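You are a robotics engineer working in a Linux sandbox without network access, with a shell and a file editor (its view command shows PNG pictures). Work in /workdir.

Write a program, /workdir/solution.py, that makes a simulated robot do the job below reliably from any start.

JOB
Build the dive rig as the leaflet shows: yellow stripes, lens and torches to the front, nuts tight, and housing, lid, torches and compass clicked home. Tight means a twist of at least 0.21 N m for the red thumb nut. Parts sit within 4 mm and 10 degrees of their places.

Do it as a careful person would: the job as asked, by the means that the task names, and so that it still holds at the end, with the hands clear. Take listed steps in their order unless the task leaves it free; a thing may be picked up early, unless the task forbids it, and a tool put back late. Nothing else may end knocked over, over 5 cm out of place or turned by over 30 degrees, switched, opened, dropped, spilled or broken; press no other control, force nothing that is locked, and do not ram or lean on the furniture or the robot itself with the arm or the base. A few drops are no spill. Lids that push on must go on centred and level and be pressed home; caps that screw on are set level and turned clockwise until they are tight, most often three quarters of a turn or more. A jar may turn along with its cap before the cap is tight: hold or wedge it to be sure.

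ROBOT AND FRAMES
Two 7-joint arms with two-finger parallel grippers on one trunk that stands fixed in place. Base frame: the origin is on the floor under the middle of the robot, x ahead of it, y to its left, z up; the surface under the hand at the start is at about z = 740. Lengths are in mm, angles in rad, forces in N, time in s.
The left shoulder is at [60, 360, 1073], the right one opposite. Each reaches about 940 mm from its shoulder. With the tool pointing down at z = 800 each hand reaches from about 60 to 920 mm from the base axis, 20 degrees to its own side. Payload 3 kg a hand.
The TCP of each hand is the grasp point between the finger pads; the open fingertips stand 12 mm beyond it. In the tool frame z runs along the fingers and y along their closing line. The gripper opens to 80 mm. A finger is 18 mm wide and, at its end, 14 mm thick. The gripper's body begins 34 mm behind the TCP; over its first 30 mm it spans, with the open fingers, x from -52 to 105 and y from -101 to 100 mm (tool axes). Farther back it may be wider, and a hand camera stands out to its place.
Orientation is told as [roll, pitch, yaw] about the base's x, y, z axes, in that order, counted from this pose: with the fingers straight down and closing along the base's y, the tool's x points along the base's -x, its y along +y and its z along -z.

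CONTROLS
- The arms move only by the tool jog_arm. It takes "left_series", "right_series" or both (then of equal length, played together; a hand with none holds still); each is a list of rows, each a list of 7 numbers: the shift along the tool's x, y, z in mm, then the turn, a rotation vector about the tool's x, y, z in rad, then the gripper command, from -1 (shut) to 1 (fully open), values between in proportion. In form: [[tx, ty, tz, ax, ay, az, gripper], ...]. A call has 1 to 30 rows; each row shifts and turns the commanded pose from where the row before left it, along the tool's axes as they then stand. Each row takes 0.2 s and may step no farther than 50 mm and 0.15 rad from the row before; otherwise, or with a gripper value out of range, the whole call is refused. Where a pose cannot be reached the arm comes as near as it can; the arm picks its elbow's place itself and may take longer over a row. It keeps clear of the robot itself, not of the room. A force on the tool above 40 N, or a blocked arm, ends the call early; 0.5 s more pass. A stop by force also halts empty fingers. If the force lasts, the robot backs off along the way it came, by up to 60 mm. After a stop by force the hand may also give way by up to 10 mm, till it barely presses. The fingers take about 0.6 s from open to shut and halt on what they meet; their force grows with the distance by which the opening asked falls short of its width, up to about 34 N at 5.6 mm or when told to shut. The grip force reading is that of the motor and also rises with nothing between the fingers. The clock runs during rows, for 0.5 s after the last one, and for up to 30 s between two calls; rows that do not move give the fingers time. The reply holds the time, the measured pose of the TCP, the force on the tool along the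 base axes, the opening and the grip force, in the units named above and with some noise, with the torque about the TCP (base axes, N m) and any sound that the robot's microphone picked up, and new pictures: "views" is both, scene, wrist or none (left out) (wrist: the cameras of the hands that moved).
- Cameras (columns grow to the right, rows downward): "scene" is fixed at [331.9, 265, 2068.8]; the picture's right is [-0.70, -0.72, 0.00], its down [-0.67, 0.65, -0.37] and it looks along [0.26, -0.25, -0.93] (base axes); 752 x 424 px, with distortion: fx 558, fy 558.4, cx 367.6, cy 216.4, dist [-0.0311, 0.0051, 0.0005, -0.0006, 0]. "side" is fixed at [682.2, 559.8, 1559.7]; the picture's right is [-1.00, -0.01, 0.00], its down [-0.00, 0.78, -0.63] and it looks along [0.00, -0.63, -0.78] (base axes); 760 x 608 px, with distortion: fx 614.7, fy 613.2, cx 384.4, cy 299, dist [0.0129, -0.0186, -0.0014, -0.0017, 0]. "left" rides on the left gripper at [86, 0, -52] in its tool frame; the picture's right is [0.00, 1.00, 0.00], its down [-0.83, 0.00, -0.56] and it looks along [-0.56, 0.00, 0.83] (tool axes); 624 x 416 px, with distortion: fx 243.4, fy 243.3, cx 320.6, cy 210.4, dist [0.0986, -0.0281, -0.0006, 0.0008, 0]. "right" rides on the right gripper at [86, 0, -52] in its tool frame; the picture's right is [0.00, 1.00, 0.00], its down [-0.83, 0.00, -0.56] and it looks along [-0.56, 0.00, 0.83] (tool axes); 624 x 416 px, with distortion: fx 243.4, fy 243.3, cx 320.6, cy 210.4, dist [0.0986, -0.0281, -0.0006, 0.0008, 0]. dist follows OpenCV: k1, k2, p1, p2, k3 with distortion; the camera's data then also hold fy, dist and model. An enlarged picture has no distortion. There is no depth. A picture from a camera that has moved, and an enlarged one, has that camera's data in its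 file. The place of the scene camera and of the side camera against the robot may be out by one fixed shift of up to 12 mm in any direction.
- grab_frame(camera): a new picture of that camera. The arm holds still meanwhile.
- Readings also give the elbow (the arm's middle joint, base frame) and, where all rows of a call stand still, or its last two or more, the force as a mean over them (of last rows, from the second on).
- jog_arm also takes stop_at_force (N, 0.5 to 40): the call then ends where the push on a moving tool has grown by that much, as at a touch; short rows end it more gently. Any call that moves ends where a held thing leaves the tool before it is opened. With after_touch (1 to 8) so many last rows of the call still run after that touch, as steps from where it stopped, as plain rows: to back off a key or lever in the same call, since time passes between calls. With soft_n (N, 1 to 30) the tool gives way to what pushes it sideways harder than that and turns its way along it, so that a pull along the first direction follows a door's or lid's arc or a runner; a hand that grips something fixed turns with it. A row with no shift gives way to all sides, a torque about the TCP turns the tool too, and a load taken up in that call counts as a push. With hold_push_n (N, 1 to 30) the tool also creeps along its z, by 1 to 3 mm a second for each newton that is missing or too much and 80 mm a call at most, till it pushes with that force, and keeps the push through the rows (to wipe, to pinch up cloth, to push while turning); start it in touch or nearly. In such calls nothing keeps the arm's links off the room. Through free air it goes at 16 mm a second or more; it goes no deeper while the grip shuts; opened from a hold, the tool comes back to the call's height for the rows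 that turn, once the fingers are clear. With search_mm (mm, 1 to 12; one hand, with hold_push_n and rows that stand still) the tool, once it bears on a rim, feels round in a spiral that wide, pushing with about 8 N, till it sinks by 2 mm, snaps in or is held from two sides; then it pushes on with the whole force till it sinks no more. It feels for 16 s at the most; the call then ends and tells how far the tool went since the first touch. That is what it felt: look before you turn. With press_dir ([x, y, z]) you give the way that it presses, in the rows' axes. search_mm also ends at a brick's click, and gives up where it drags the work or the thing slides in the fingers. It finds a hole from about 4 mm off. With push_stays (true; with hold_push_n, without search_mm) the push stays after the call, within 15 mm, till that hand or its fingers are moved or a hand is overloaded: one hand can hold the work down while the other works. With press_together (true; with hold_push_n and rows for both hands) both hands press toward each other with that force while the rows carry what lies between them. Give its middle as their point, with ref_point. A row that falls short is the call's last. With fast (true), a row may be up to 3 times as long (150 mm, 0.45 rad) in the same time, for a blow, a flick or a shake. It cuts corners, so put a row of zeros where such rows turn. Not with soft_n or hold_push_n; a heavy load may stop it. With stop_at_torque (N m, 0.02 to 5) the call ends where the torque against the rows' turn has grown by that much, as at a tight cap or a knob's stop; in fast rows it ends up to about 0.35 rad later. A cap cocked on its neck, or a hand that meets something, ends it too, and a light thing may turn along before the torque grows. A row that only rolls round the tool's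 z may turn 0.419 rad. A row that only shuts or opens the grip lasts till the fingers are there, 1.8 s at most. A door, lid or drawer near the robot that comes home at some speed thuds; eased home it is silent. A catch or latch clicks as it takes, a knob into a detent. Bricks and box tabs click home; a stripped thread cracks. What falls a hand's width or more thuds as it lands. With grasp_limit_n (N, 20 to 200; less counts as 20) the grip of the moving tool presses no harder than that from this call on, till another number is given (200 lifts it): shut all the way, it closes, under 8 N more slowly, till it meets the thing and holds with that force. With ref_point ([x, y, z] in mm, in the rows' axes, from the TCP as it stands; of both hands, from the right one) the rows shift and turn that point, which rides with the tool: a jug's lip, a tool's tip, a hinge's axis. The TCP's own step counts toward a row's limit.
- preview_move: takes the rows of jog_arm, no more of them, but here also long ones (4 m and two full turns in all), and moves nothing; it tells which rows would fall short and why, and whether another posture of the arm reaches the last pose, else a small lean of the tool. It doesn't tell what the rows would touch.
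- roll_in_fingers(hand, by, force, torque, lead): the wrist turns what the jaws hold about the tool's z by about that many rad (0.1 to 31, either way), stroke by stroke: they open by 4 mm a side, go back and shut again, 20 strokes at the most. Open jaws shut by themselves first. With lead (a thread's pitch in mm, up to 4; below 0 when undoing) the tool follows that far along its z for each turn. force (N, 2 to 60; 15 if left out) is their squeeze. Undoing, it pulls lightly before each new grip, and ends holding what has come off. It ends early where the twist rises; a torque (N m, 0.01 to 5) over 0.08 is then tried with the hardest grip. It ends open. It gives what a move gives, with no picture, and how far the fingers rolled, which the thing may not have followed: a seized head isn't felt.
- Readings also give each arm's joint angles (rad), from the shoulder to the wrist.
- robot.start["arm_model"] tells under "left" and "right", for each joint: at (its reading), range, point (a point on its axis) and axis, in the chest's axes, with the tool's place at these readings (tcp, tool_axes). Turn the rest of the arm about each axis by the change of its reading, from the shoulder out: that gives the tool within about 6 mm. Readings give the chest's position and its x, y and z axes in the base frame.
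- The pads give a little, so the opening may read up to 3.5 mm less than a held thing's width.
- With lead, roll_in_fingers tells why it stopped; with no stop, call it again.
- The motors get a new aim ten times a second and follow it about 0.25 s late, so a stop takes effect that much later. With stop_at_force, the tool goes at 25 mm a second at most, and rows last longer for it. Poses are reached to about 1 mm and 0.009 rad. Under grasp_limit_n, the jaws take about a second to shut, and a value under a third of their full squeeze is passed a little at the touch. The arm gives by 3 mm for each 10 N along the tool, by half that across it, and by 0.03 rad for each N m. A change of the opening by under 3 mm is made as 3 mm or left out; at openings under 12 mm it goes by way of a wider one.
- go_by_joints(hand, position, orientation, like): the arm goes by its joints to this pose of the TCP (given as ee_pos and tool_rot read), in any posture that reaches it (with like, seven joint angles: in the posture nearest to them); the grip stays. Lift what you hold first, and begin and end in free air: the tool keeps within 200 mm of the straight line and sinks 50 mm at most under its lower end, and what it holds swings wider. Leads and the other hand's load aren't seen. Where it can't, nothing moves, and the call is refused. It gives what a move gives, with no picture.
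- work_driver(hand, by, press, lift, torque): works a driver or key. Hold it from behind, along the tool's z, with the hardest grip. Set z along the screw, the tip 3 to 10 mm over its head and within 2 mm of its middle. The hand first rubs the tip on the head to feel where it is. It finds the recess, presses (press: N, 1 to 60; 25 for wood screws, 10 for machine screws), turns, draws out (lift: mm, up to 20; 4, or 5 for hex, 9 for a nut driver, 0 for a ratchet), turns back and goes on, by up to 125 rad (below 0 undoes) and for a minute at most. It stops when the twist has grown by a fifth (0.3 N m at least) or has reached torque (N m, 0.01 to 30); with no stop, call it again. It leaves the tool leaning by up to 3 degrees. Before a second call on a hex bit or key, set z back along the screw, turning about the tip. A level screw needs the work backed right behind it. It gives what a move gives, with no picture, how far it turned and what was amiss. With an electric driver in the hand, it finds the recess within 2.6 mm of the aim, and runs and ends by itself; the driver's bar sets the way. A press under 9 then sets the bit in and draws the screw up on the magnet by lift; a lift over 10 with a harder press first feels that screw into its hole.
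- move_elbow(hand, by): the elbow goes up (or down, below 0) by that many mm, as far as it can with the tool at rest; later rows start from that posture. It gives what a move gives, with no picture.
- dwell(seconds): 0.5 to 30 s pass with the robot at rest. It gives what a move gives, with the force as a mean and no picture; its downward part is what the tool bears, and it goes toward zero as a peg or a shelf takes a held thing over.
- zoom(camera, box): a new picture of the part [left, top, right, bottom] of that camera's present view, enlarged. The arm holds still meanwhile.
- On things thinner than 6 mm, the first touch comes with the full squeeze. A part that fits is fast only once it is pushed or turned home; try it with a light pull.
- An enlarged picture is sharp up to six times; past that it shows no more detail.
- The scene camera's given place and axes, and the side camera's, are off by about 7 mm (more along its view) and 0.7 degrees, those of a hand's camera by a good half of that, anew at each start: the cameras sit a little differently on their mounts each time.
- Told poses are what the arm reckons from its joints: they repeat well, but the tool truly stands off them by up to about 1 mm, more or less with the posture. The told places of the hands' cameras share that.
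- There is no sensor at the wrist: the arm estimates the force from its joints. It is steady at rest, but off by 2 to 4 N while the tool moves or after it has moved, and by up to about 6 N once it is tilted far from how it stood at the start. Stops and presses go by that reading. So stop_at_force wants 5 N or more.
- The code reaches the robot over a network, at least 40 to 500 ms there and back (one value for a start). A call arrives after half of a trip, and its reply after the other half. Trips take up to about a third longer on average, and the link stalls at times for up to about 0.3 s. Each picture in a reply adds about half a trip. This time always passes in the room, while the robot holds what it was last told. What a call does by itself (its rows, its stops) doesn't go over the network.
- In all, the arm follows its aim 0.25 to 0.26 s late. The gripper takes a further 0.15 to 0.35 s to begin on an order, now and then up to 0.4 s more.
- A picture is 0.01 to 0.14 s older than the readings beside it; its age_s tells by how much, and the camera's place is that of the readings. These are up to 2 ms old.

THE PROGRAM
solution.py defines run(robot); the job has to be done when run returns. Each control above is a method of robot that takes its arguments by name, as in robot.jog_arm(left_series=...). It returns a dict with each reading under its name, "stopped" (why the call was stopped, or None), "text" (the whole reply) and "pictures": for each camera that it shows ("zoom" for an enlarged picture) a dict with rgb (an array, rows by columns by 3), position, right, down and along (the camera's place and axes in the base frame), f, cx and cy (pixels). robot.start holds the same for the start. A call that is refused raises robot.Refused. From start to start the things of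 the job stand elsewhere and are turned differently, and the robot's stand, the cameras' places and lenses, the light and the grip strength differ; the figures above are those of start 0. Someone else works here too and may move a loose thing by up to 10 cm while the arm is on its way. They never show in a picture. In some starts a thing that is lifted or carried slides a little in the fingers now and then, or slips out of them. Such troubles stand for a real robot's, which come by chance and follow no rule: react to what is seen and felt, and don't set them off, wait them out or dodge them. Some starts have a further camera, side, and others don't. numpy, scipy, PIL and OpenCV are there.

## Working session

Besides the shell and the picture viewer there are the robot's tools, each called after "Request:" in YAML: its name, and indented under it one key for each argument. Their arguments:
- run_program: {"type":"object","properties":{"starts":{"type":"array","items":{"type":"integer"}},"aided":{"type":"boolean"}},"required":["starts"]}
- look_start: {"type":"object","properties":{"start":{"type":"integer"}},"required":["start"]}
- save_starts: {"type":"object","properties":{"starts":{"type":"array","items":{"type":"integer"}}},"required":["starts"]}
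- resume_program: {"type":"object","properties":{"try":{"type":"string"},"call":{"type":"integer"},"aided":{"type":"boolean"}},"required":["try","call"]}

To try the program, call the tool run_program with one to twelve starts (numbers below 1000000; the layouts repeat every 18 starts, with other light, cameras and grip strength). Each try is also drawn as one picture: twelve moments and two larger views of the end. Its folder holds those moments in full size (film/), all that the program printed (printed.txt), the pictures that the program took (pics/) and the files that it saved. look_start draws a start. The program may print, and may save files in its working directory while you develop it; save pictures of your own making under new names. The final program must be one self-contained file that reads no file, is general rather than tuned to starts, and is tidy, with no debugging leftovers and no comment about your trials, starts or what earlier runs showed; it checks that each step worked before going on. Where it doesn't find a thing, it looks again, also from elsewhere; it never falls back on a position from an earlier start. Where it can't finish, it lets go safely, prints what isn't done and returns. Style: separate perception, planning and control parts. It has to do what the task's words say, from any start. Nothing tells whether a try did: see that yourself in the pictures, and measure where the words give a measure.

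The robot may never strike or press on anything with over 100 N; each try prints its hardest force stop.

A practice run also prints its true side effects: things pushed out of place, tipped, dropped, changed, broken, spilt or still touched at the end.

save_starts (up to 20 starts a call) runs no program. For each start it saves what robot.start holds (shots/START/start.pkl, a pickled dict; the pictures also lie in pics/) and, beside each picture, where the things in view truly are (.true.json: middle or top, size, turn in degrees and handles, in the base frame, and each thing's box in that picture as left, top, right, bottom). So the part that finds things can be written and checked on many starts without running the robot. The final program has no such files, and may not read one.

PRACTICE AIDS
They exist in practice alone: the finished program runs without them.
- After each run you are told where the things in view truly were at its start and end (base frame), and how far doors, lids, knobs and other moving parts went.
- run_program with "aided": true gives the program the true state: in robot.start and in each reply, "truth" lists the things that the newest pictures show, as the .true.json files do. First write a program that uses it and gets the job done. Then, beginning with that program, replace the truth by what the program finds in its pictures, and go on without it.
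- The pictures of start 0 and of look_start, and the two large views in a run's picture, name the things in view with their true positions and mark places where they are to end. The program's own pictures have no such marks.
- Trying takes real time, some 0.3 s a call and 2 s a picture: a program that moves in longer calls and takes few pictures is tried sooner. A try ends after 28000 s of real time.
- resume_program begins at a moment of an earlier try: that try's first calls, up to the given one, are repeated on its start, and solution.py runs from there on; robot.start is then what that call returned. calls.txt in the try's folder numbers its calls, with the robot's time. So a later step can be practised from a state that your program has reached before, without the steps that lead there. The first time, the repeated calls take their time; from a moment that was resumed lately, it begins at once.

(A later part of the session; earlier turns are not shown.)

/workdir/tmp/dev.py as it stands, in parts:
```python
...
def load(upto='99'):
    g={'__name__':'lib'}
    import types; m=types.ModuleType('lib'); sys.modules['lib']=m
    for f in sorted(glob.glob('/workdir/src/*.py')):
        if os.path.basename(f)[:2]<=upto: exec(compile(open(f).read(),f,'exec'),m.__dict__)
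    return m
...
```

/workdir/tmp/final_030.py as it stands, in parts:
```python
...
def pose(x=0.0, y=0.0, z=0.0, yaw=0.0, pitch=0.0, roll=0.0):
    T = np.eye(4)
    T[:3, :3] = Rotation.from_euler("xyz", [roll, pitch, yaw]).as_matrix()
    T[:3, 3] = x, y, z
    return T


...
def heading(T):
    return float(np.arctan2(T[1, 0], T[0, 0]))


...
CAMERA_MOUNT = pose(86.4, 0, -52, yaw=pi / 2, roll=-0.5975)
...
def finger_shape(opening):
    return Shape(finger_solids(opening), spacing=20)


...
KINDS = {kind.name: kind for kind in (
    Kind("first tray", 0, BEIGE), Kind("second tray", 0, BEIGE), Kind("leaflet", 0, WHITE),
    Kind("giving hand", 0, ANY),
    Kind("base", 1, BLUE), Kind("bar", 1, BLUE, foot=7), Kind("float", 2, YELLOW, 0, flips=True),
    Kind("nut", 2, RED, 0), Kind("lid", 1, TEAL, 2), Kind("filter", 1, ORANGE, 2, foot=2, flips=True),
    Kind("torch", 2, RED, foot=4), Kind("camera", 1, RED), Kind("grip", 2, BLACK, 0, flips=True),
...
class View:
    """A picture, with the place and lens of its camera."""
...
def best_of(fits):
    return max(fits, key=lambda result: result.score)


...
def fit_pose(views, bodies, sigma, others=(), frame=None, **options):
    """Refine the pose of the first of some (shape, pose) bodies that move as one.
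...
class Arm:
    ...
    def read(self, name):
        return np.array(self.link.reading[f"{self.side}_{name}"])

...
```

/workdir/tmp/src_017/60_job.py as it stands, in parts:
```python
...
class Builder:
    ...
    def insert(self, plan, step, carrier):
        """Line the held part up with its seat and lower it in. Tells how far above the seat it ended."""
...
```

```bash
cd /workdir; cp tmp/final_030.py solution.py; ls runs/030_start57/film; ls runs/030_start57/pics/*.png | wc -l; grep -v "grab_frame\|zoom" runs/030_start57/calls.txt | awk '{print $1,$2}' | sed -n '175,420p' | awk 'NR%8==1' | tr '\n' ';'; echo; ls runs/030_start57/pics/*.png | xargs -n1 basename | sed 's/.png//' | tr '\n' ' ' | cut -c900-3200; cat runs/030_start57/pics/$(ls runs/030_start57/pics | grep json | tail -1)
```

```text
00_0s.png
01_59s.png
02_83s.png
03_134s.png
04_215s.png
05_301s.png
06_377s.png
07_522s.png
08_723s.png
09_946s.png
10_1049s.png
11_1218s.png
212
271 566.8;283 584.4;293 598.8;304 615.7;314 632.4;325 648.4;335 664.0;345 680.7;355 697.7;365 712.2;374 723.0;386 745.6;398 768.4;409 783.0;419 799.8;430 814.7;440 829.7;450 844.2;460 862.5;470 876.4;480 886.8;490 904.4;504 928.2;514 940.8;523 953.4;535 985.0;547 1007.0;559 1030.3;571 1050.7;583 1076.4;595 1099.9;
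05_right 308_right 313_right 314_zoom 317_right 318_zoom 325_right 328_right 334_right 337_right 344_right 347_right 353_right 356_right 362_right 366_right 372_right 375_right 381_right 384_right 391_right 397_right 400_right 406_right 412_right 421_right 422_zoom 425_right 428_right 433_right 434_zoom 436_right 437_zoom 444_right 447_right 453_right 456_right 462_right 465_right 472_right 475_right 481_right 484_right 490_right 493_right 500_right 503_right 509_right 512_right 518_right 524_right 533_right 534_zoom 539_right 541_right 543_zoom 545_zoom 547_zoom 550_right 554_right 560_right 567_right 575_right 576_zoom 579_right 582_right 587_right 588_zoom 591_right 592_zoom 600_right 601_zoom 604_right 607_right 612_right 613_zoom 615_right 616_zoom 624_right 625_zoom 628_right 631_right 636_right 637_zoom 639_right 640_zoom 647_right 648_zoom 652_right 655_right 660_right 661_zoom 663_right 664_zoom 672_right 673_zoom 676_right 680_right 685_right 686_zoom 689_right 690_zoom 698_right 699_zoom 701_right 702_zoom 704_right 705_zoom 707_right 708_zoom 710_right 711_zoom 713_right 714_zoom 
{"position": [329.0, -136.9, 1000.2], "right": [0.0054, 1.0, -0.0011], "down": [0.8279, -0.0039, 0.5608], "along": [0.5608, -0.004, -0.8279], "f": 660.5, "cx": 351.0, "cy": 178.7, "age_s": 0.028}
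```

```bash
cd /workdir; python - <<'E'
import cv2,numpy as np,json,glob
d='runs/030_start57/pics/'
names=['318_zoom','325_right','344_right','362_right','381_right','397_right','406_right','412_right','421_right','422_zoom','425_right','428_right','433_right','434_zoom','437_zoom','444_right']
ims=[]
for n in names:
    im=cv2.resize(cv2.imread(d+n+'.png'),(360,240)); j=json.load(open(d+n+'.json')); cv2.putText(im,n+' %d,%d,%d'%tuple(j['position']),(3,14),0,.45,(0,255,255),1); ims.append(im)
cv2.imwrite('tmp/m1.png',np.vstack([np.hstack(ims[i:i+4]) for i in range(0,16,4)]))
E
```

```text
(no output)
```

View /workdir/tmp/m1.png

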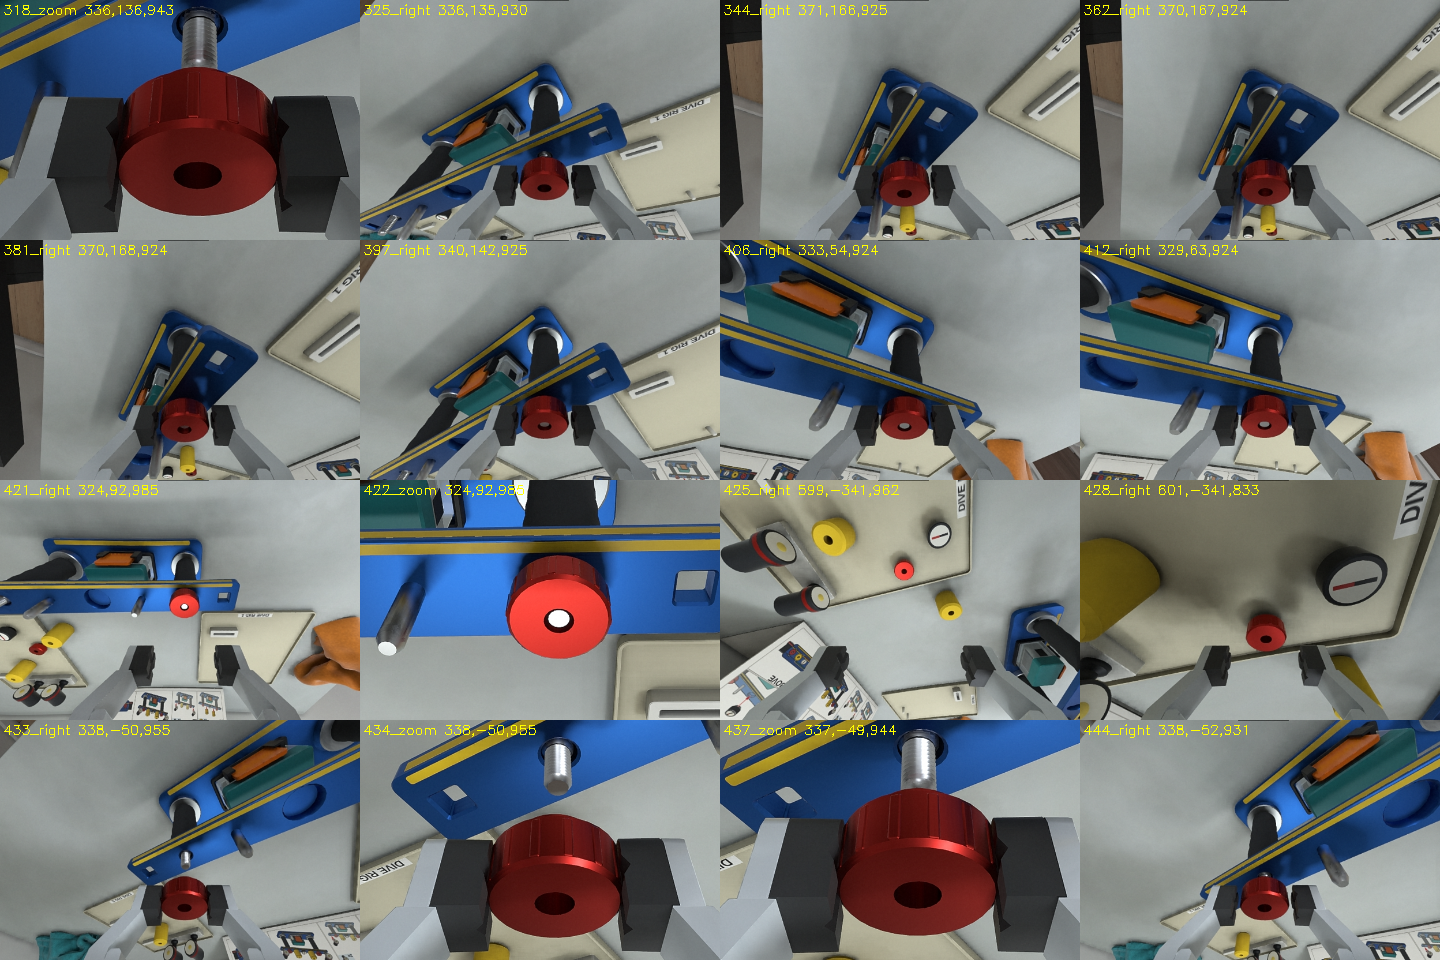

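```bash
cd /workdir; python - <<'E'
import cv2,numpy as np,json,glob
d='runs/030_start57/pics/'
names=['447_right','472_right','490_right','500_right','503_right','509_right','512_right','518_right','524_right','533_right','534_zoom','539_right']
ims=[]
for n in names:
    im=cv2.resize(cv2.imread(d+n+'.png'),(360,240)); j=json.load(open(d+n+'.json')); cv2.putText(im,n+' %d,%d,%d'%tuple(j['position']),(3,14),0,.45,(0,255,255),1); ims.append(im)
cv2.imwrite('tmp/m1.png',np.vstack([np.hstack(ims[i:i+4]) for i in range(0,12,4)]))
import sys; sys.path.insert(0,'.')
for f in sorted(glob.glob(d+'*_right.json')):
    n=int(f.split('/')[-1][:3])
    if 320<n<570:
        j=json.load(open(f)); r=np.array(j['right']); p=np.array(j['position']); x=np.array([r[1],-r[0]]); x/=np.linalg.norm(x)
        print(n,(p[:2]+86*x).round(1),round(p[2]-52,1),round(np.degrees(np.arctan2(x[1],x[0]))),end=' | ')
E
rm -rf __pycache__
```

```text
325 [411.7  93.1] 878.0 -29 | 328 [412.4  92. ] 873.5 -131 | 334 [413.1  92. ] 872.3 -58 | 337 [412.2  92.8] 873.4 -134 | 344 [413.1  91.5] 873.0 -61 | 347 [412.2  93.2] 873.5 -134 | 353 [412.9  92.1] 872.6 -60 | 356 [413.5  93.1] 872.6 -135 | 362 [412.3  91.8] 872.3 -61 | 366 [412.9  94. ] 874.0 -134 | 372 [412.9  91.8] 873.0 -61 | 375 [412.4  92.8] 873.1 -134 | 381 [412.5  93.2] 872.3 -61 | 384 [412.9  93.2] 873.6 -134 | 391 [411.9  91.7] 872.9 11 | 397 [411.1  93.1] 873.4 -35 | 400 [412.3  91.8] 869.6 -132 | 406 [410.9  91.6] 872.2 26 | 412 [410.7  91.9] 872.8 19 | 421 [410.8  92.5] 933.5 0 | 425 [ 621.5 -258.4] 910.4 75 | 428 [ 623.6 -258.7] 781.0 75 | 433 [413.3 -92.4] 903.9 -29 | 436 [412.9 -91.6] 892.8 -29 | 444 [412.7 -95.4] 879.2 -30 | 447 [413.7 -95. ] 874.0 -140 | 453 [413.9 -96. ] 872.8 -67 | 456 [413.3 -93.9] 873.8 -138 | 462 [414.8 -94.3] 872.4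 -65 | 465 [413.6 -94.9] 873.9 -137 | 472 [413.6 -95.1] 872.6 -64 | 475 [413.7 -94.8] 874.6 -137 | 481 [414.9 -94.2] 873.0 -63 | 484 [412.7 -95.5] 874.7 -137 | 490 [413.7 -95.3] 872.6 -64 | 493 [413.6 -94.2] 874.0 -136 | 500 [413.8 -95. ] 873.1 -63 | 503 [414.4 -94.8] 873.7 -136 | 509 [413.4 -94.8] 872.7 -63 | 512 [413.3 -94.8] 873.5 -135 | 518 [413.4 -95.9] 873.4 47 | 524 [412.6 -96.4] 873.1 42 | 533 [411.8 -96.3] 933.5 0 | 539 [496.7 -18.3] 1050.6 0 | 541 [ 430.2 -116.4] 1019.2 0 | 550 [413.  -95.8] 913.9 0 | 554 [413.2 -95. ] 873.2 -133 | 560 [413.6 -96. ] 873.5 -142 | 567 [416.8 -95.1] 872.0 -169 | 
```

View /workdir/tmp/m1.png

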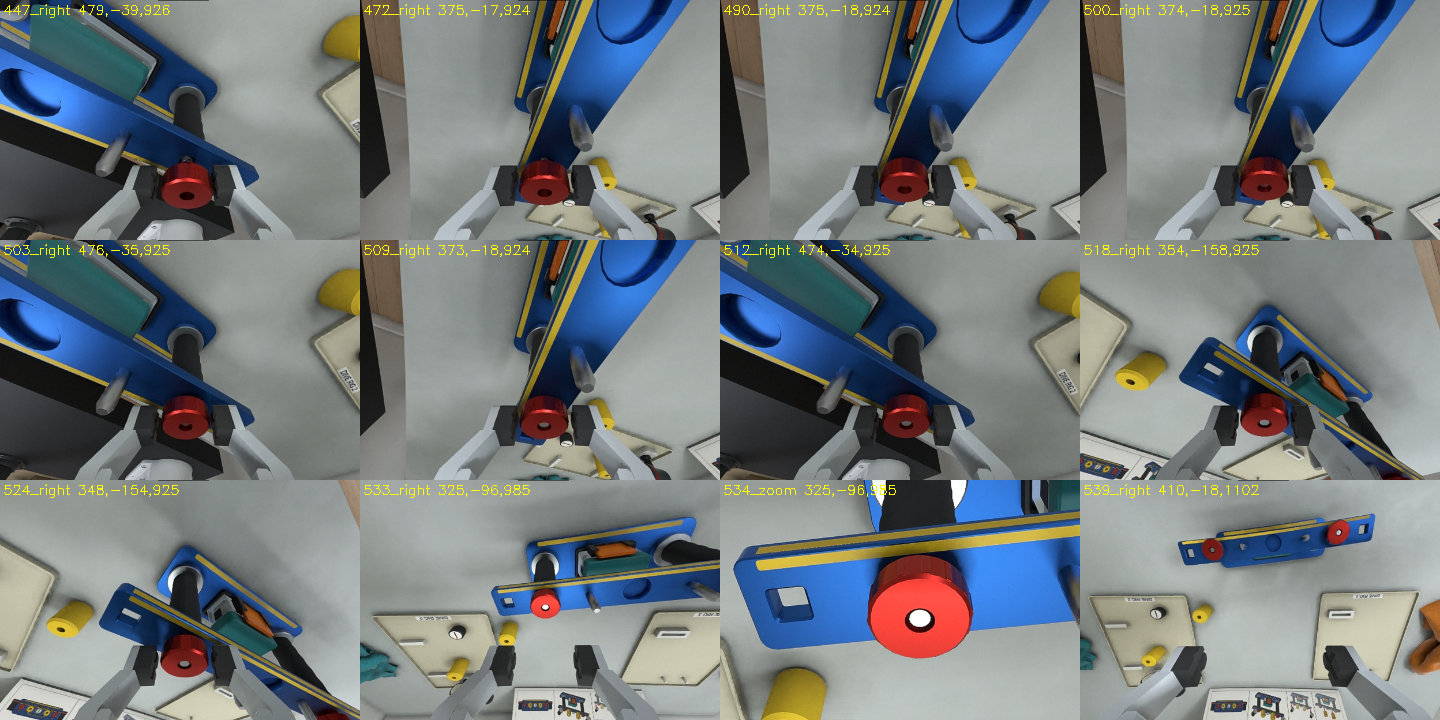

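```bash
cd /workdir/tmp; cat > t60.py <<'E'
import sys,json,glob,cv2,numpy as np
sys.path.insert(0,'/workdir/tmp')
exec(open('/workdir/tmp/final_030.py').read())
d='/workdir/runs/%s/pics/'%sys.argv[1]; a,b=int(sys.argv[2]),int(sys.argv[3]); base=pose(float(sys.argv[4]),float(sys.argv[5]),740,np.radians(float(sys.argv[6])))
grey=None
for f in sorted(glob.glob(d+'*_right.json')):
    n=int(f.split('/')[-1][:3])
    if not a<=n<=b: continue
    j=json.load(open(f)); j['rgb']=cv2.imread(f[:-4]+'png')[...,::-1].copy()
    P=np.eye(4); P[:3,:3]=np.array([j['right'],j['down'],j['along']]).T; P[:3,3]=j['position']
    v=View(j,P); v.blockers=[(finger_shape(36),P@inv(CAMERA_MOUNT))]
    r=best_of(fit_pose([v],[(KINDS['bar'].shape,base@pose(z=108)),(KINDS['base'].shape,base)],[5,5,5,0,0,s],frame=base@pose(92,0,108)) for s in (0.02,0.06))
    print(n,round(r.score,2),r.pose[:3,3].round(1),round(np.degrees(heading(r.pose)),1))
E
python t60.py 030_start57 433 567 412 0 -88; grep -n "" ../runs/030_start57/calls.txt | sed -n '474,503p' | cut -d: -f2 | tr '\n' ';'
```

```text
433 0.38 [408.    2.3 850.7] -88.8
436 0.37 [408.1   2.1 850.8] -88.8
444 0.3 [398.7  -2.8 851.2] -83.1
447 0.25 [407.   -1.  850.4] -83.0
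453 0.4 [4.011e+02 2.000e-01 8.509e+02] -83.1
456 0.25 [ 4.069e+02 -8.000e-01  8.504e+02] -83.0
462 0.39 [4.008e+02 3.000e-01 8.510e+02] -83.1
465 0.23 [ 4.066e+02 -8.000e-01  8.503e+02] -83.0
472 0.4 [4.006e+02 1.000e-01 8.510e+02] -83.1
475 0.23 [406.9  -0.9 850.8] -83.0
481 0.39 [4.007e+02 1.000e-01 8.512e+02] -83.1
484 0.23 [406.6  -1.2 850.8] -83.0
490 0.39 [400.7   0.  851.1] -83.0
493 0.23 [ 4.067e+02 -8.000e-01  8.506e+02] -83.0
500 0.39 [ 4.007e+02 -1.000e-01  8.510e+02] -83.1
503 0.23 [ 4.068e+02 -8.000e-01  8.505e+02] -83.0
509 0.42 [4.005e+02 2.000e-01 8.510e+02] -83.2
512 0.23 [ 4.067e+02 -7.000e-01  8.507e+02] -83.1
518 0.33 [399.7  -8.5 850.4] -83.0
524 0.33 [399.6  -8.1 850.4] -82.9
533 0.36 [397.6  -5.  850.6] -83.0
539 0.47 [399.6  -5.2 851.2] -83.1
541 0.31 [398.6  -5.3 852. ] -83.1
550 0.37 [398.1  -4.9 850.5] -83.0
554 0.24 [ 4.063e+02 -5.000e-01  8.507e+02] -83.0
560 0.23 [406.5  -1.1 850.6] -82.9
567 0.28 [407.6  -3.  850.3] -83.1
474 880.2 s jog_arm;475 881.8 s jog_arm;476 883.1 s jog_arm;477 883.3 s grab_frame;478 884.4 s jog_arm;479 885.9 s jog_arm;480 886.8 s jog_arm;481 891.6 s jog_arm;482 893.1 s jog_arm;483 894.8 s jog_arm;484 896.4 s jog_arm;485 896.6 s grab_frame;486 896.9 s zoom;487 898.9 s jog_arm;488 900.8 s jog_arm;489 902.9 s jog_arm;490 904.4 s jog_arm;491 904.6 s grab_frame;492 907.2 s jog_arm;493 907.4 s grab_frame;494 910.7 s jog_arm;495 910.9 s zoom;496 913.2 s jog_arm;497 913.5 s zoom;498 915.6 s jog_arm;499 915.8 s zoom;500 921.2 s jog_arm;501 922.9 s jog_arm;502 923.1 s grab_frame;503 927.2 s jog_arm;
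```

```bash
cd /workdir; sed -n '380,408p' runs/030_start57/calls.txt | tr '\n' ';'; echo; for d in runs/02[3-8]_* runs/031*; do [ -f $d/trace.txt ] && awk -v d=$d '/=====/{s=$3} /inserted/{ins=$0} /felt/{print d, s, ins, $0}' $d/trace.txt; done | cut -c6-170; echo; for d in runs/02[8]_* runs/031*; do awk -v d=$d '/=====/{s=$3} s~/nut/ && /inserted|miss/{l=$0} s~/nut/ && /inserted/{print d, s, $0}' $d/trace.txt; done | cut -c6-120
```

```text
380 732.4 s jog_arm;381 732.6 s grab_frame;382 734.5 s jog_arm;383 740.5 s jog_arm;384 740.7 s grab_frame;385 744.1 s jog_arm;386 745.6 s jog_arm;387 747.1 s jog_arm;388 751.5 s jog_arm;389 751.8 s grab_frame;390 752.1 s zoom;391 753.9 s jog_arm;392 754.1 s grab_frame;393 754.5 s zoom;394 756.1 s jog_arm;395 758.5 s jog_arm;396 765.8 s jog_arm;397 767.3 s jog_arm;398 768.4 s jog_arm;399 768.6 s grab_frame;400 769.7 s jog_arm;401 772.8 s jog_arm;402 773.0 s grab_frame;403 774.1 s jog_arm;404 775.9 s jog_arm;405 776.8 s jog_arm;406 780.4 s jog_arm;407 781.7 s jog_arm;408 781.9 s grab_frame;
023_start21 T355 [384] inserted 14.20 [-0.1 -0.5  3.4] 1.60 [385] felt [-3.9  1.2  7.8] [-5.4  2.5  8.1]
023_start21 10_nut [474] inserted 14.10 [-1.6 -1.1  1.2] 1.70 [475] felt [-0.7 -0.4  8. ] [-0.8 -0.1  1.6]
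023_start28 10_nut [390] inserted 13.80 [ 0.6  0.  -0.2] -0.20 [391] felt [-2.5 -7.2  8.2] [ 7.8 -1.1 11.7]
023_start30 15_torch [598] inserted 5.00 [-3.3 -3.4 -1. ] -0.80 [599] felt [ 1.  -2.4  1.3] [-0.7  2.8  1.1]
024_start22 9_nut [314] inserted 14.40 [ 0.4 -0.7  0.6] -0.70 [315] felt [-1.   0.1  6.7] [ 1.  -0.2 -0.6]
024_start27 10_nut [399] inserted 13.80 [ 0.1  0.7 -0.1] -1.80 [400] felt [-6.1 -2.3  7.9] [0.1 4.6 5.7]
024_start29 11_compass [489] inserted 3.90 [3.1 1.  0. ] -1.40 [490] felt [-0.1 -0.4 -0. ] [3.9 0.2 0.1]
024_start49 10_nut [428] inserted 13.40 [1.3 0.3 0. ] -0.60 [429] felt [-0.6 -2.8  7.4] [-0.4  3.   0. ]
026_start19 T238 [330] inserted 22.00 [-1.5 -0.3  2.4] -1.30 [331] felt [ 0.3 -0.3  9.9] [-1.7  0.   1.3]
026_start35 T678 [753] inserted 5.40 [-0.2 -1.   0.6] 0.40 [754] felt [ 0.2 -3.4  2.5] [0.1 2.1 2.4]
026_start39 9_nut [325] inserted 13.00 [ 1.9 -2.   1.2] -0.10 [326] felt [-3.5 -3.8  7.8] [ 1.6 -1.1  1. ]
028_start21 T63 [139] inserted 5.40 [-0.8  0.1  2.7] 0.90 [140] felt [-3.8 -2.1  0.3] [0.3 0.1 2.8]
028_start39 9_nut [469] inserted 13.60 [ 2.1 -1.7  0.6] -0.40 [470] felt [-0.6  0.1  7.7] [ 2.   0.  -0.1]
028_start39 10_nut [616] inserted 14.40 [ 2.6 -2.  -0.4] -0.80 [617] felt [ 3.5  0.1 14.3] [0.9 0.  4.6]
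028_start39 10_nut [626] inserted 14.20 [ 3.4 -2.6 -0.6] 0.20 [627] felt [ 3.3  1.2 14.2] [1.1 1.8 6.8]
028_start39 10_nut [636] inserted 14.60 [ 0.3 -4.3  0. ] -1.20 [637] felt [ 2.9 -0.2 14.5] [ 2.9 -0.9  6.2]
028_start44 9_nut [508] inserted 13.50 [0.3 0.5 0.5] -0.40 [509] felt [-3.6  1.6  7.5] [ 1.8  2.4 -1.4]
028_start45 T432 [466] inserted 13.70 [ 0.1 -0.3 -1.6] 0.50 [467] felt [-1.2 -0.7  7.9] [-0.7 -0.5 -0.5]
031_start50 10_nut [417] inserted 13.10 [-1.8  0.6 -1.5] -1.20 [418] felt [-1.4 -1.7  7.4] [-2.   2.9 -0.6]

028_start21 9_nut [443] inserted 7.60 [-1.   0.1  2.1] 1.00
028_start21 10_nut [551] inserted 7.70 [-0.4  0.1  2.2] 1.20
028_start39 9_nut [469] inserted 13.60 [ 2.1 -1.7  0.6] -0.40
028_start39 10_nut [616] inserted 14.40 [ 2.6 -2.  -0.4] -0.80
028_start39 10_nut [626] inserted 14.20 [ 3.4 -2.6 -0.6] 0.20
028_start39 10_nut [636] inserted 14.60 [ 0.3 -4.3  0. ] -1.20
028_start41 9_nut [416] inserted 7.70 [-1.4 -1.6  0.6] 0.20
028_start41 10_nut [525] inserted 7.90 [ 0.1 -1.1  1.2] 0.40
028_start43 9_nut [350] inserted 7.70 [ 0.1 -1.   0. ] -0.90
028_start43 10_nut [459] inserted 7.60 [-2.4 -0.3  1.2] -0.20
028_start44 9_nut [508] inserted 13.50 [0.3 0.5 0.5] -0.40
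028_start44 10_nut [621] inserted 8.00 [ 0.5  1.  -0.2] -0.40
028_start45 10_nut [600] inserted 7.90 [-1.2 -1.8  0.9] -0.10
031_start50 9_nut [301] inserted 8.10 [-2.7  0.9  0. ] -2.10
031_start50 10_nut [417] inserted 13.10 [-1.8  0.6 -1.5] -1.20
031_start57 9_nut [281] inserted 7.50 [-0.3 -1.6 -1.1] -3.00
031_start57 10_nut [389] inserted 8.30 [-0.4 -1.9 -2.2] -2.60
```

```bash
cd /workdir; cat > solution.py <<'E'
import numpy as np
def run(robot):
    s=robot.start
    h='right' if s['right_width']<32 and s['right_grip_force']>20 else 'left'
    def show(tag,r): print(tag,r[h+'_ee_pos'],r[h+'_ft_force'],(r['stopped'] or '')[:40])
    show('start',s); z0=s[h+'_ee_pos'][2]
    for f in (16,22):
        r=robot.jog_arm(**{h+'_series':[[0,0,1.2,0,0,0,-1]]*8+[[0,0,0,0,0,0,-1]]},stop_at_force=f); show(f,r)
        if r[h+'_ee_pos'][2]<z0-4: break
E
```

```text
(no output)
```

Request:
resume_program:
  try: "030_start57"
  call: 395

```text
start 57: the program ran to its end; ended at 761 s after 1 calls; force stops 0; side effects: lr nut0 is still touched; picture: runs/033_start57/film.png
truly, at the start (base frame, mm): blue rig base middle [631.0, -19.0, 805.0], turned -4.0 degrees; steel trim weight middle [629.0, 190.0, 750.0], turned -115.0 degrees; black hand grip middle [608.0, 114.0, 782.0], turned 145.0 degrees; steel trim weight middle [775.0, 187.0, 750.0], turned -20.0 degrees; black hand grip middle [757.0, 269.0, 786.0], turned -156.0 degrees; white rig camera middle [626.0, 294.0, 766.0], turned -89.0 degrees; orange slide filter middle [577.0, 182.0, 766.0], turned -89.0 degrees; blue top bar middle [673.0, -407.0, 771.0], turned 0.0 degrees; yellow float middle [567.0, -178.0, 762.0], turned -144.0 degrees; yellow float middle [691.0, -325.0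, 766.0], turned -90.0 degrees; open-top rig housing middle [689.0, 295.0, 763.0], turned -89.0 degrees; teal housing lid middle [564.0, 293.0, 752.0], turned -89.0 degrees; red thumb nut middle [623.0, -257.0, 752.0], turned -90.0 degrees; red thumb nut middle [637.0, -339.0, 752.0], turned 105.0 degrees; black dive torch middle [769.0, -263.0, 779.0], turned -90.0 degrees; black dive torch middle [769.0, -331.0, 779.0], turned -90.0 degrees
truly, at the end (base frame, mm): blue rig base middle [414.0, 1.0, 805.0], turned -89.0 degrees; steel trim weight middle [413.0, 93.0, 758.0], turned 36.0 degrees; black hand grip middle [413.0, 93.0, 806.0], turned -34.0 degrees; steel trim weight middle [415.0, -92.0, 758.0], turned -20.0 degrees; black hand grip middle [415.0, -92.0, 806.0], turned -155.0 degrees; white rig camera middle [417.0, 0.0, 778.0], turned -90.0 degrees; orange slide filter middle [394.0, 0.0, 785.0], turned 90.0 degrees; blue top bar middle [414.0, 1.0, 865.0], turned -89.0 degrees; yellow float middle [567.0, -178.0, 762.0], turned -144.0 degrees; yellow float middle [691.0, -325.0, 766.0], turned -90.0 degrees; open-top rig housing middle [413.0, 1.0, 771.0], turned -89.0 degrees; teal housing lid middle [418.0, 1.0, 798.0], turned -89.0 degrees; red thumb nut middle [415.0, -91.0, 871.0], turned 165.0 degrees; red thumb nut middle [413.0, 93.0, 864.0], turned 58.0 degrees; black dive torch middle [769.0, -263.0, 779.0], turned -90.0 degrees; black dive torch middle [769.0, -331.0, 779.0], turned -90.0 degrees
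start [413.7, -90.7, 885.5] [1.1, -0.9, -1.4] stopped in row 8 (right hand): the force
16 [413.8, -91.2, 879.7] [-2.5, -3.5, 10.9]
```

Request:
resume_program:
  try: "028_start39"
  call: 616

```text
start 39: the program ran to its end; ended at 1223 s after 2 calls; force stops 0; side effects: lr nut0 is still touched; picture: runs/034_start39/film.png
truly, at the start (base frame, mm): blue rig base middle [631.0, -19.0, 805.0], turned -4.0 degrees; steel trim weight middle [629.0, 190.0, 750.0], turned -115.0 degrees; black hand grip middle [608.0, 114.0, 782.0], turned 145.0 degrees; steel trim weight middle [775.0, 187.0, 750.0], turned -20.0 degrees; black hand grip middle [757.0, 269.0, 786.0], turned -156.0 degrees; white rig camera middle [626.0, 294.0, 766.0], turned -89.0 degrees; orange slide filter middle [577.0, 182.0, 766.0], turned -89.0 degrees; blue top bar middle [673.0, -407.0, 771.0], turned 0.0 degrees; yellow float middle [567.0, -178.0, 762.0], turned -144.0 degrees; yellow float middle [691.0, -325.0, 766.0], turned -90.0 degrees; open-top rig housing middle [689.0, 295.0, 763.0], turned -89.0 degrees; teal housing lid middle [564.0, 293.0, 752.0], turned -89.0 degrees; red thumb nut middle [623.0, -257.0, 752.0], turned -90.0 degrees; red thumb nut middle [637.0, -339.0, 752.0], turned 105.0 degrees; black dive torch middle [769.0, -263.0, 779.0], turned -90.0 degrees; black dive torch middle [769.0, -331.0, 779.0], turned -90.0 degrees
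truly, at the end (base frame, mm): blue rig base middle [408.0, 1.0, 805.0], turned -92.0 degrees; steel trim weight middle [411.0, 94.0, 758.0], turned -147.0 degrees; black hand grip middle [412.0, 93.0, 806.0], turned -38.0 degrees; steel trim weight middle [403.0, -90.0, 758.0], turned -167.0 degrees; black hand grip middle [403.0, -91.0, 806.0], turned -92.0 degrees; white rig camera middle [411.0, 2.0, 778.0], turned -93.0 degrees; orange slide filter middle [388.0, 3.0, 785.0], turned 88.0 degrees; blue top bar middle [407.0, 1.0, 865.0], turned -93.0 degrees; yellow float middle [532.0, -200.0, 762.0], turned -119.0 degrees; yellow float middle [691.0, -325.0, 766.0], turned -90.0 degrees; open-top rig housing middle [407.0, 1.0, 771.0], turned -92.0 degrees; teal housing lid middle [412.0, 1.0, 798.0], turned -92.0 degrees; red thumb nut middle [412.0, -91.0, 879.0], turned -122.0 degrees; red thumb nut middle [411.0, 93.0, 864.0], turned 111.0 degrees; black dive torch middle [769.0, -263.0, 779.0], turned -90.0 degrees; black dive torch middle [769.0, -331.0, 779.0], turned -90.0 degrees
start [410.5, -91.1, 886.8] [2.6, -2.0, -0.4] stopped in row 7 (right hand): the force
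16 [410.6, -91.0, 886.8] [3.1, -2.3, -0.8] stopped in row 6 (right hand): the force
22 [410.8, -90.8, 886.7] [2.8, -2.7, -0.7] stopped in row 8 (right hand): the force
```

Request:
resume_program:
  try: "024_start27"
  call: 399

```text
start 27: the program ran to its end; ended at 726 s after 1 calls; force stops 0; side effects: lr nut0 is still touched; picture: runs/035_start27/film.png
truly, at the start (base frame, mm): blue rig base middle [620.0, -4.0, 805.0], turned -16.0 degrees; steel trim weight middle [561.0, 147.0, 746.0], turned 176.0 degrees; black hand grip middle [641.0, 251.0, 786.0], turned 58.0 degrees; steel trim weight middle [703.0, 241.0, 750.0], turned -91.0 degrees; black hand grip middle [738.0, 134.0, 782.0], turned -120.0 degrees; white rig camera middle [789.0, 222.0, 766.0], turned 88.0 degrees; orange slide filter middle [585.0, 223.0, 766.0], turned -90.0 degrees; blue top bar middle [715.0, -358.0, 771.0], turned -176.0 degrees; yellow float middle [604.0, -129.0, 762.0], turned -160.0 degrees; yellow float middle [699.0, -255.0, 766.0], turned -135.0 degrees; open-top rig housing middle [698.0, 335.0, 763.0], turned -90.0 degrees; teal housing lid middle [573.0, 335.0, 752.0], turned -90.0 degrees; red thumb nut middle [623.0, -207.0, 752.0], turned -90.0 degrees; red thumb nut middle [623.0, -275.0, 752.0], turned -90.0 degrees; black dive torch middle [769.0, -213.0, 779.0], turned -90.0 degrees; black dive torch middle [769.0, -281.0, 779.0], turned -90.0 degrees
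truly, at the end (base frame, mm): blue rig base middle [419.0, 2.0, 805.0], turned -90.0 degrees; steel trim weight middle [419.0, 93.0, 758.0], turned -94.0 degrees; black hand grip middle [419.0, 94.0, 806.0], turned 58.0 degrees; steel trim weight middle [420.0, -90.0, 758.0], turned 149.0 degrees; black hand grip middle [420.0, -91.0, 806.0], turned -121.0 degrees; white rig camera middle [423.0, 1.0, 778.0], turned -89.0 degrees; orange slide filter middle [400.0, 2.0, 785.0], turned -90.0 degrees; blue top bar middle [420.0, 2.0, 865.0], turned -90.0 degrees; yellow float middle [604.0, -129.0, 762.0], turned -160.0 degrees; yellow float middle [699.0, -255.0, 766.0], turned -135.0 degrees; open-top rig housing middle [419.0, 2.0, 771.0], turned -90.0 degrees; teal housing lid middle [423.0, 2.0, 798.0], turned -90.0 degrees; red thumb nut middle [420.0, -90.0, 871.0], turned -135.0 degrees; red thumb nut middle [419.0, 94.0, 864.0], turned -82.0 degrees; black dive torch middle [769.0, -213.0, 779.0], turned -90.0 degrees; black dive torch middle [769.0, -281.0, 779.0], turned -90.0 degrees
start [419.7, -91.1, 885.4] [0.1, 0.7, -0.1] stopped in row 8 (right hand): the force
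16 [419.4, -91.3, 879.6] [-5.5, -5.1, 11.6]
```

```bash
cd /workdir; cp tmp/final_030.py solution.py; awk -F'[][]' '$2>=595 && $2<=700' runs/028_start39/trace.txt | grep -v "suspect\|confirm\|   !" | cut -c1-175 | head -40; awk -F'[][]' '$2>=455 && $2<=472' runs/028_start39/trace.txt | grep " rig " | tail -2 | cut -c1-175
```

```text
[599] fallen nut #717 e0.72 c0.99 n563 in1.0 x=-0.017,-0.026,0.04,-0.003,0.003 @641.1,-320.8,743.4 y-179.2 l0.01
[599] plan nut True 1.00 0.00 w 29.80
[602] take nut right [ 641.09 -320.98  760.12    0.07   -0.01    0.01] 46 [ -2.8 -12.9]
[607] gripped 29.20 [-0.7 -0.1  0.1]
[611] held nut #727 e0.86 c0.99 n212 in1.0 x=0.7,0.039,-0.36,-0,-0.002,0 @409.2,-92.4,889.1 y-30.5 l0.00
[611] rig #728 e0.68 c0.90 n1406 in0.9 x=-0.87,0.26,0.74,-0.002 @406.8,1.2,740.3 y-92.7 l0.00
[611] miss [1.08 1.2 ] [-0.001  0.003  0.   ] 32.17
[614] held nut #729 e0.86 c0.99 n214 in1.0 x=0.11,-0.012,-0.08,-0.001,0.001,0 @409.8,-91.8,878.4 y-30.5 l0.00
[614] rig #730 e0.65 c0.89 n1293 in0.9 x=-0.2,-0.2,-0.061,-0.001 @406.6,1.4,740.2 y-92.8 l0.00
[614] miss [0.21 0.77] [-0.002  0.002 -0.   ] 21.51
[614] drop 0.00 0.00
[616] inserted 14.40 [ 2.6 -2.  -0.4] -0.80
[617] felt [ 3.5  0.1 14.3] [0.9 0.  4.6]
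[621] held nut #731 e0.85 c0.99 n216 in1.0 x=-0.041,0.012,0.047,0.001,0.007,0 @410.2,-90.8,888.8 y-30.7 l0.01
[621] rig #732 e0.68 c0.88 n1408 in0.9 x=0.031,0.18,0.11,0.001 @406.8,1.4,740.3 y-92.7 l0.00
[621] miss [-0.06 -0.26] [-0.004 -0.006  0.005] 31.85
[624] held nut #733 e0.85 c0.99 n218 in1.0 x=0.024,-0.013,-0.022,0,-0.001,0 @410.3,-90.7,878.6 y-30.4 l0.00
[624] rig #734 e0.65 c0.87 n1284 in0.9 x=0.006,-0.016,-0.053,-0.001 @406.8,1.4,740.2 y-92.8 l0.00
[624] miss [-0.07 -0.37] [ 0.002  0.004 -0.003] 21.73
[624] drop 0.00 0.00
[626] inserted 14.20 [ 3.4 -2.6 -0.6] 0.20
[627] felt [ 3.3  1.2 14.2] [1.1 1.8 6.8]
[631] held nut #735 e0.86 c0.99 n218 in1.0 x=-0.076,-0.007,0.051,0,0.01,0 @410.3,-91.3,889.9 y-30.4 l0.01
[631] rig #736 e0.69 c0.90 n1407 in0.9 x=0.19,-0.19,-0.01,0.002 @406.6,1.2,740.2 y-92.7 l0.00
[631] miss [-0.35  0.1 ] [-0.006 -0.011 -0.   ] 32.99
[634] held nut #737 e0.85 c0.99 n218 in1.0 x=0.041,0.002,-0.035,-0,0,0 @409.9,-91.1,878.1 y-30.5 l0.00
[634] rig #738 e0.65 c0.88 n1287 in0.9 x=-0.26,0.061,-0.14,-0.002 @406.6,1.5,740.1 y-92.8 l0.00
[634] miss [0.1  0.13] [-0.002  0.    -0.001] 21.36
[634] drop 0.00 0.00
[636] inserted 14.60 [ 0.3 -4.3  0. ] -1.20
[637] felt [ 2.9 -0.2 14.5] [ 2.9 -0.9  6.2]
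[638] TROUBLE the nut does not go in
[638] ===== T638 t=1291.3 cpu 186
[640] TROUBLE the right arm did not get through (stopped in row 10 (right hand): the held thing left the tool; the commanded pose is now the measured one)
[640] ===== T640 t=1295.1 cpu 186
[646] rig #739 e0.78 c0.91 n964 in1.0 x=0.62,-0.029,-0.33,0.002 @406.6,0.8,739.8 y-92.7 l0.00
[654] fallen nut #764 e0.73 c1.00 n523 in1.0 x=-0.002,0.027,0.027,0.004,0.001 @444.2,-168.5,740.8 y45.4 l0.01
[654] plan nut False 6.20 0.00 w 29.80
[657] take nut right [ 445.37 -168.46  756.01    0.04   -0.      0.21] 46 [ -1.2 -38.5]
[662] gripped 29.20 [-0.4 -0.1  0.5]
[464] rig #661 e0.70 c0.91 n1539 in0.9 x=-0.24,-0.87,0.35,-0.001 @410.7,0.1,740.0 y-90.2 l0.00
[467] rig #663 e0.67 c0.90 n1324 in0.9 x=0.2,0.088,0.17,-0.002 @410.7,-0.1,740.2 y-90.3 l0.00
```

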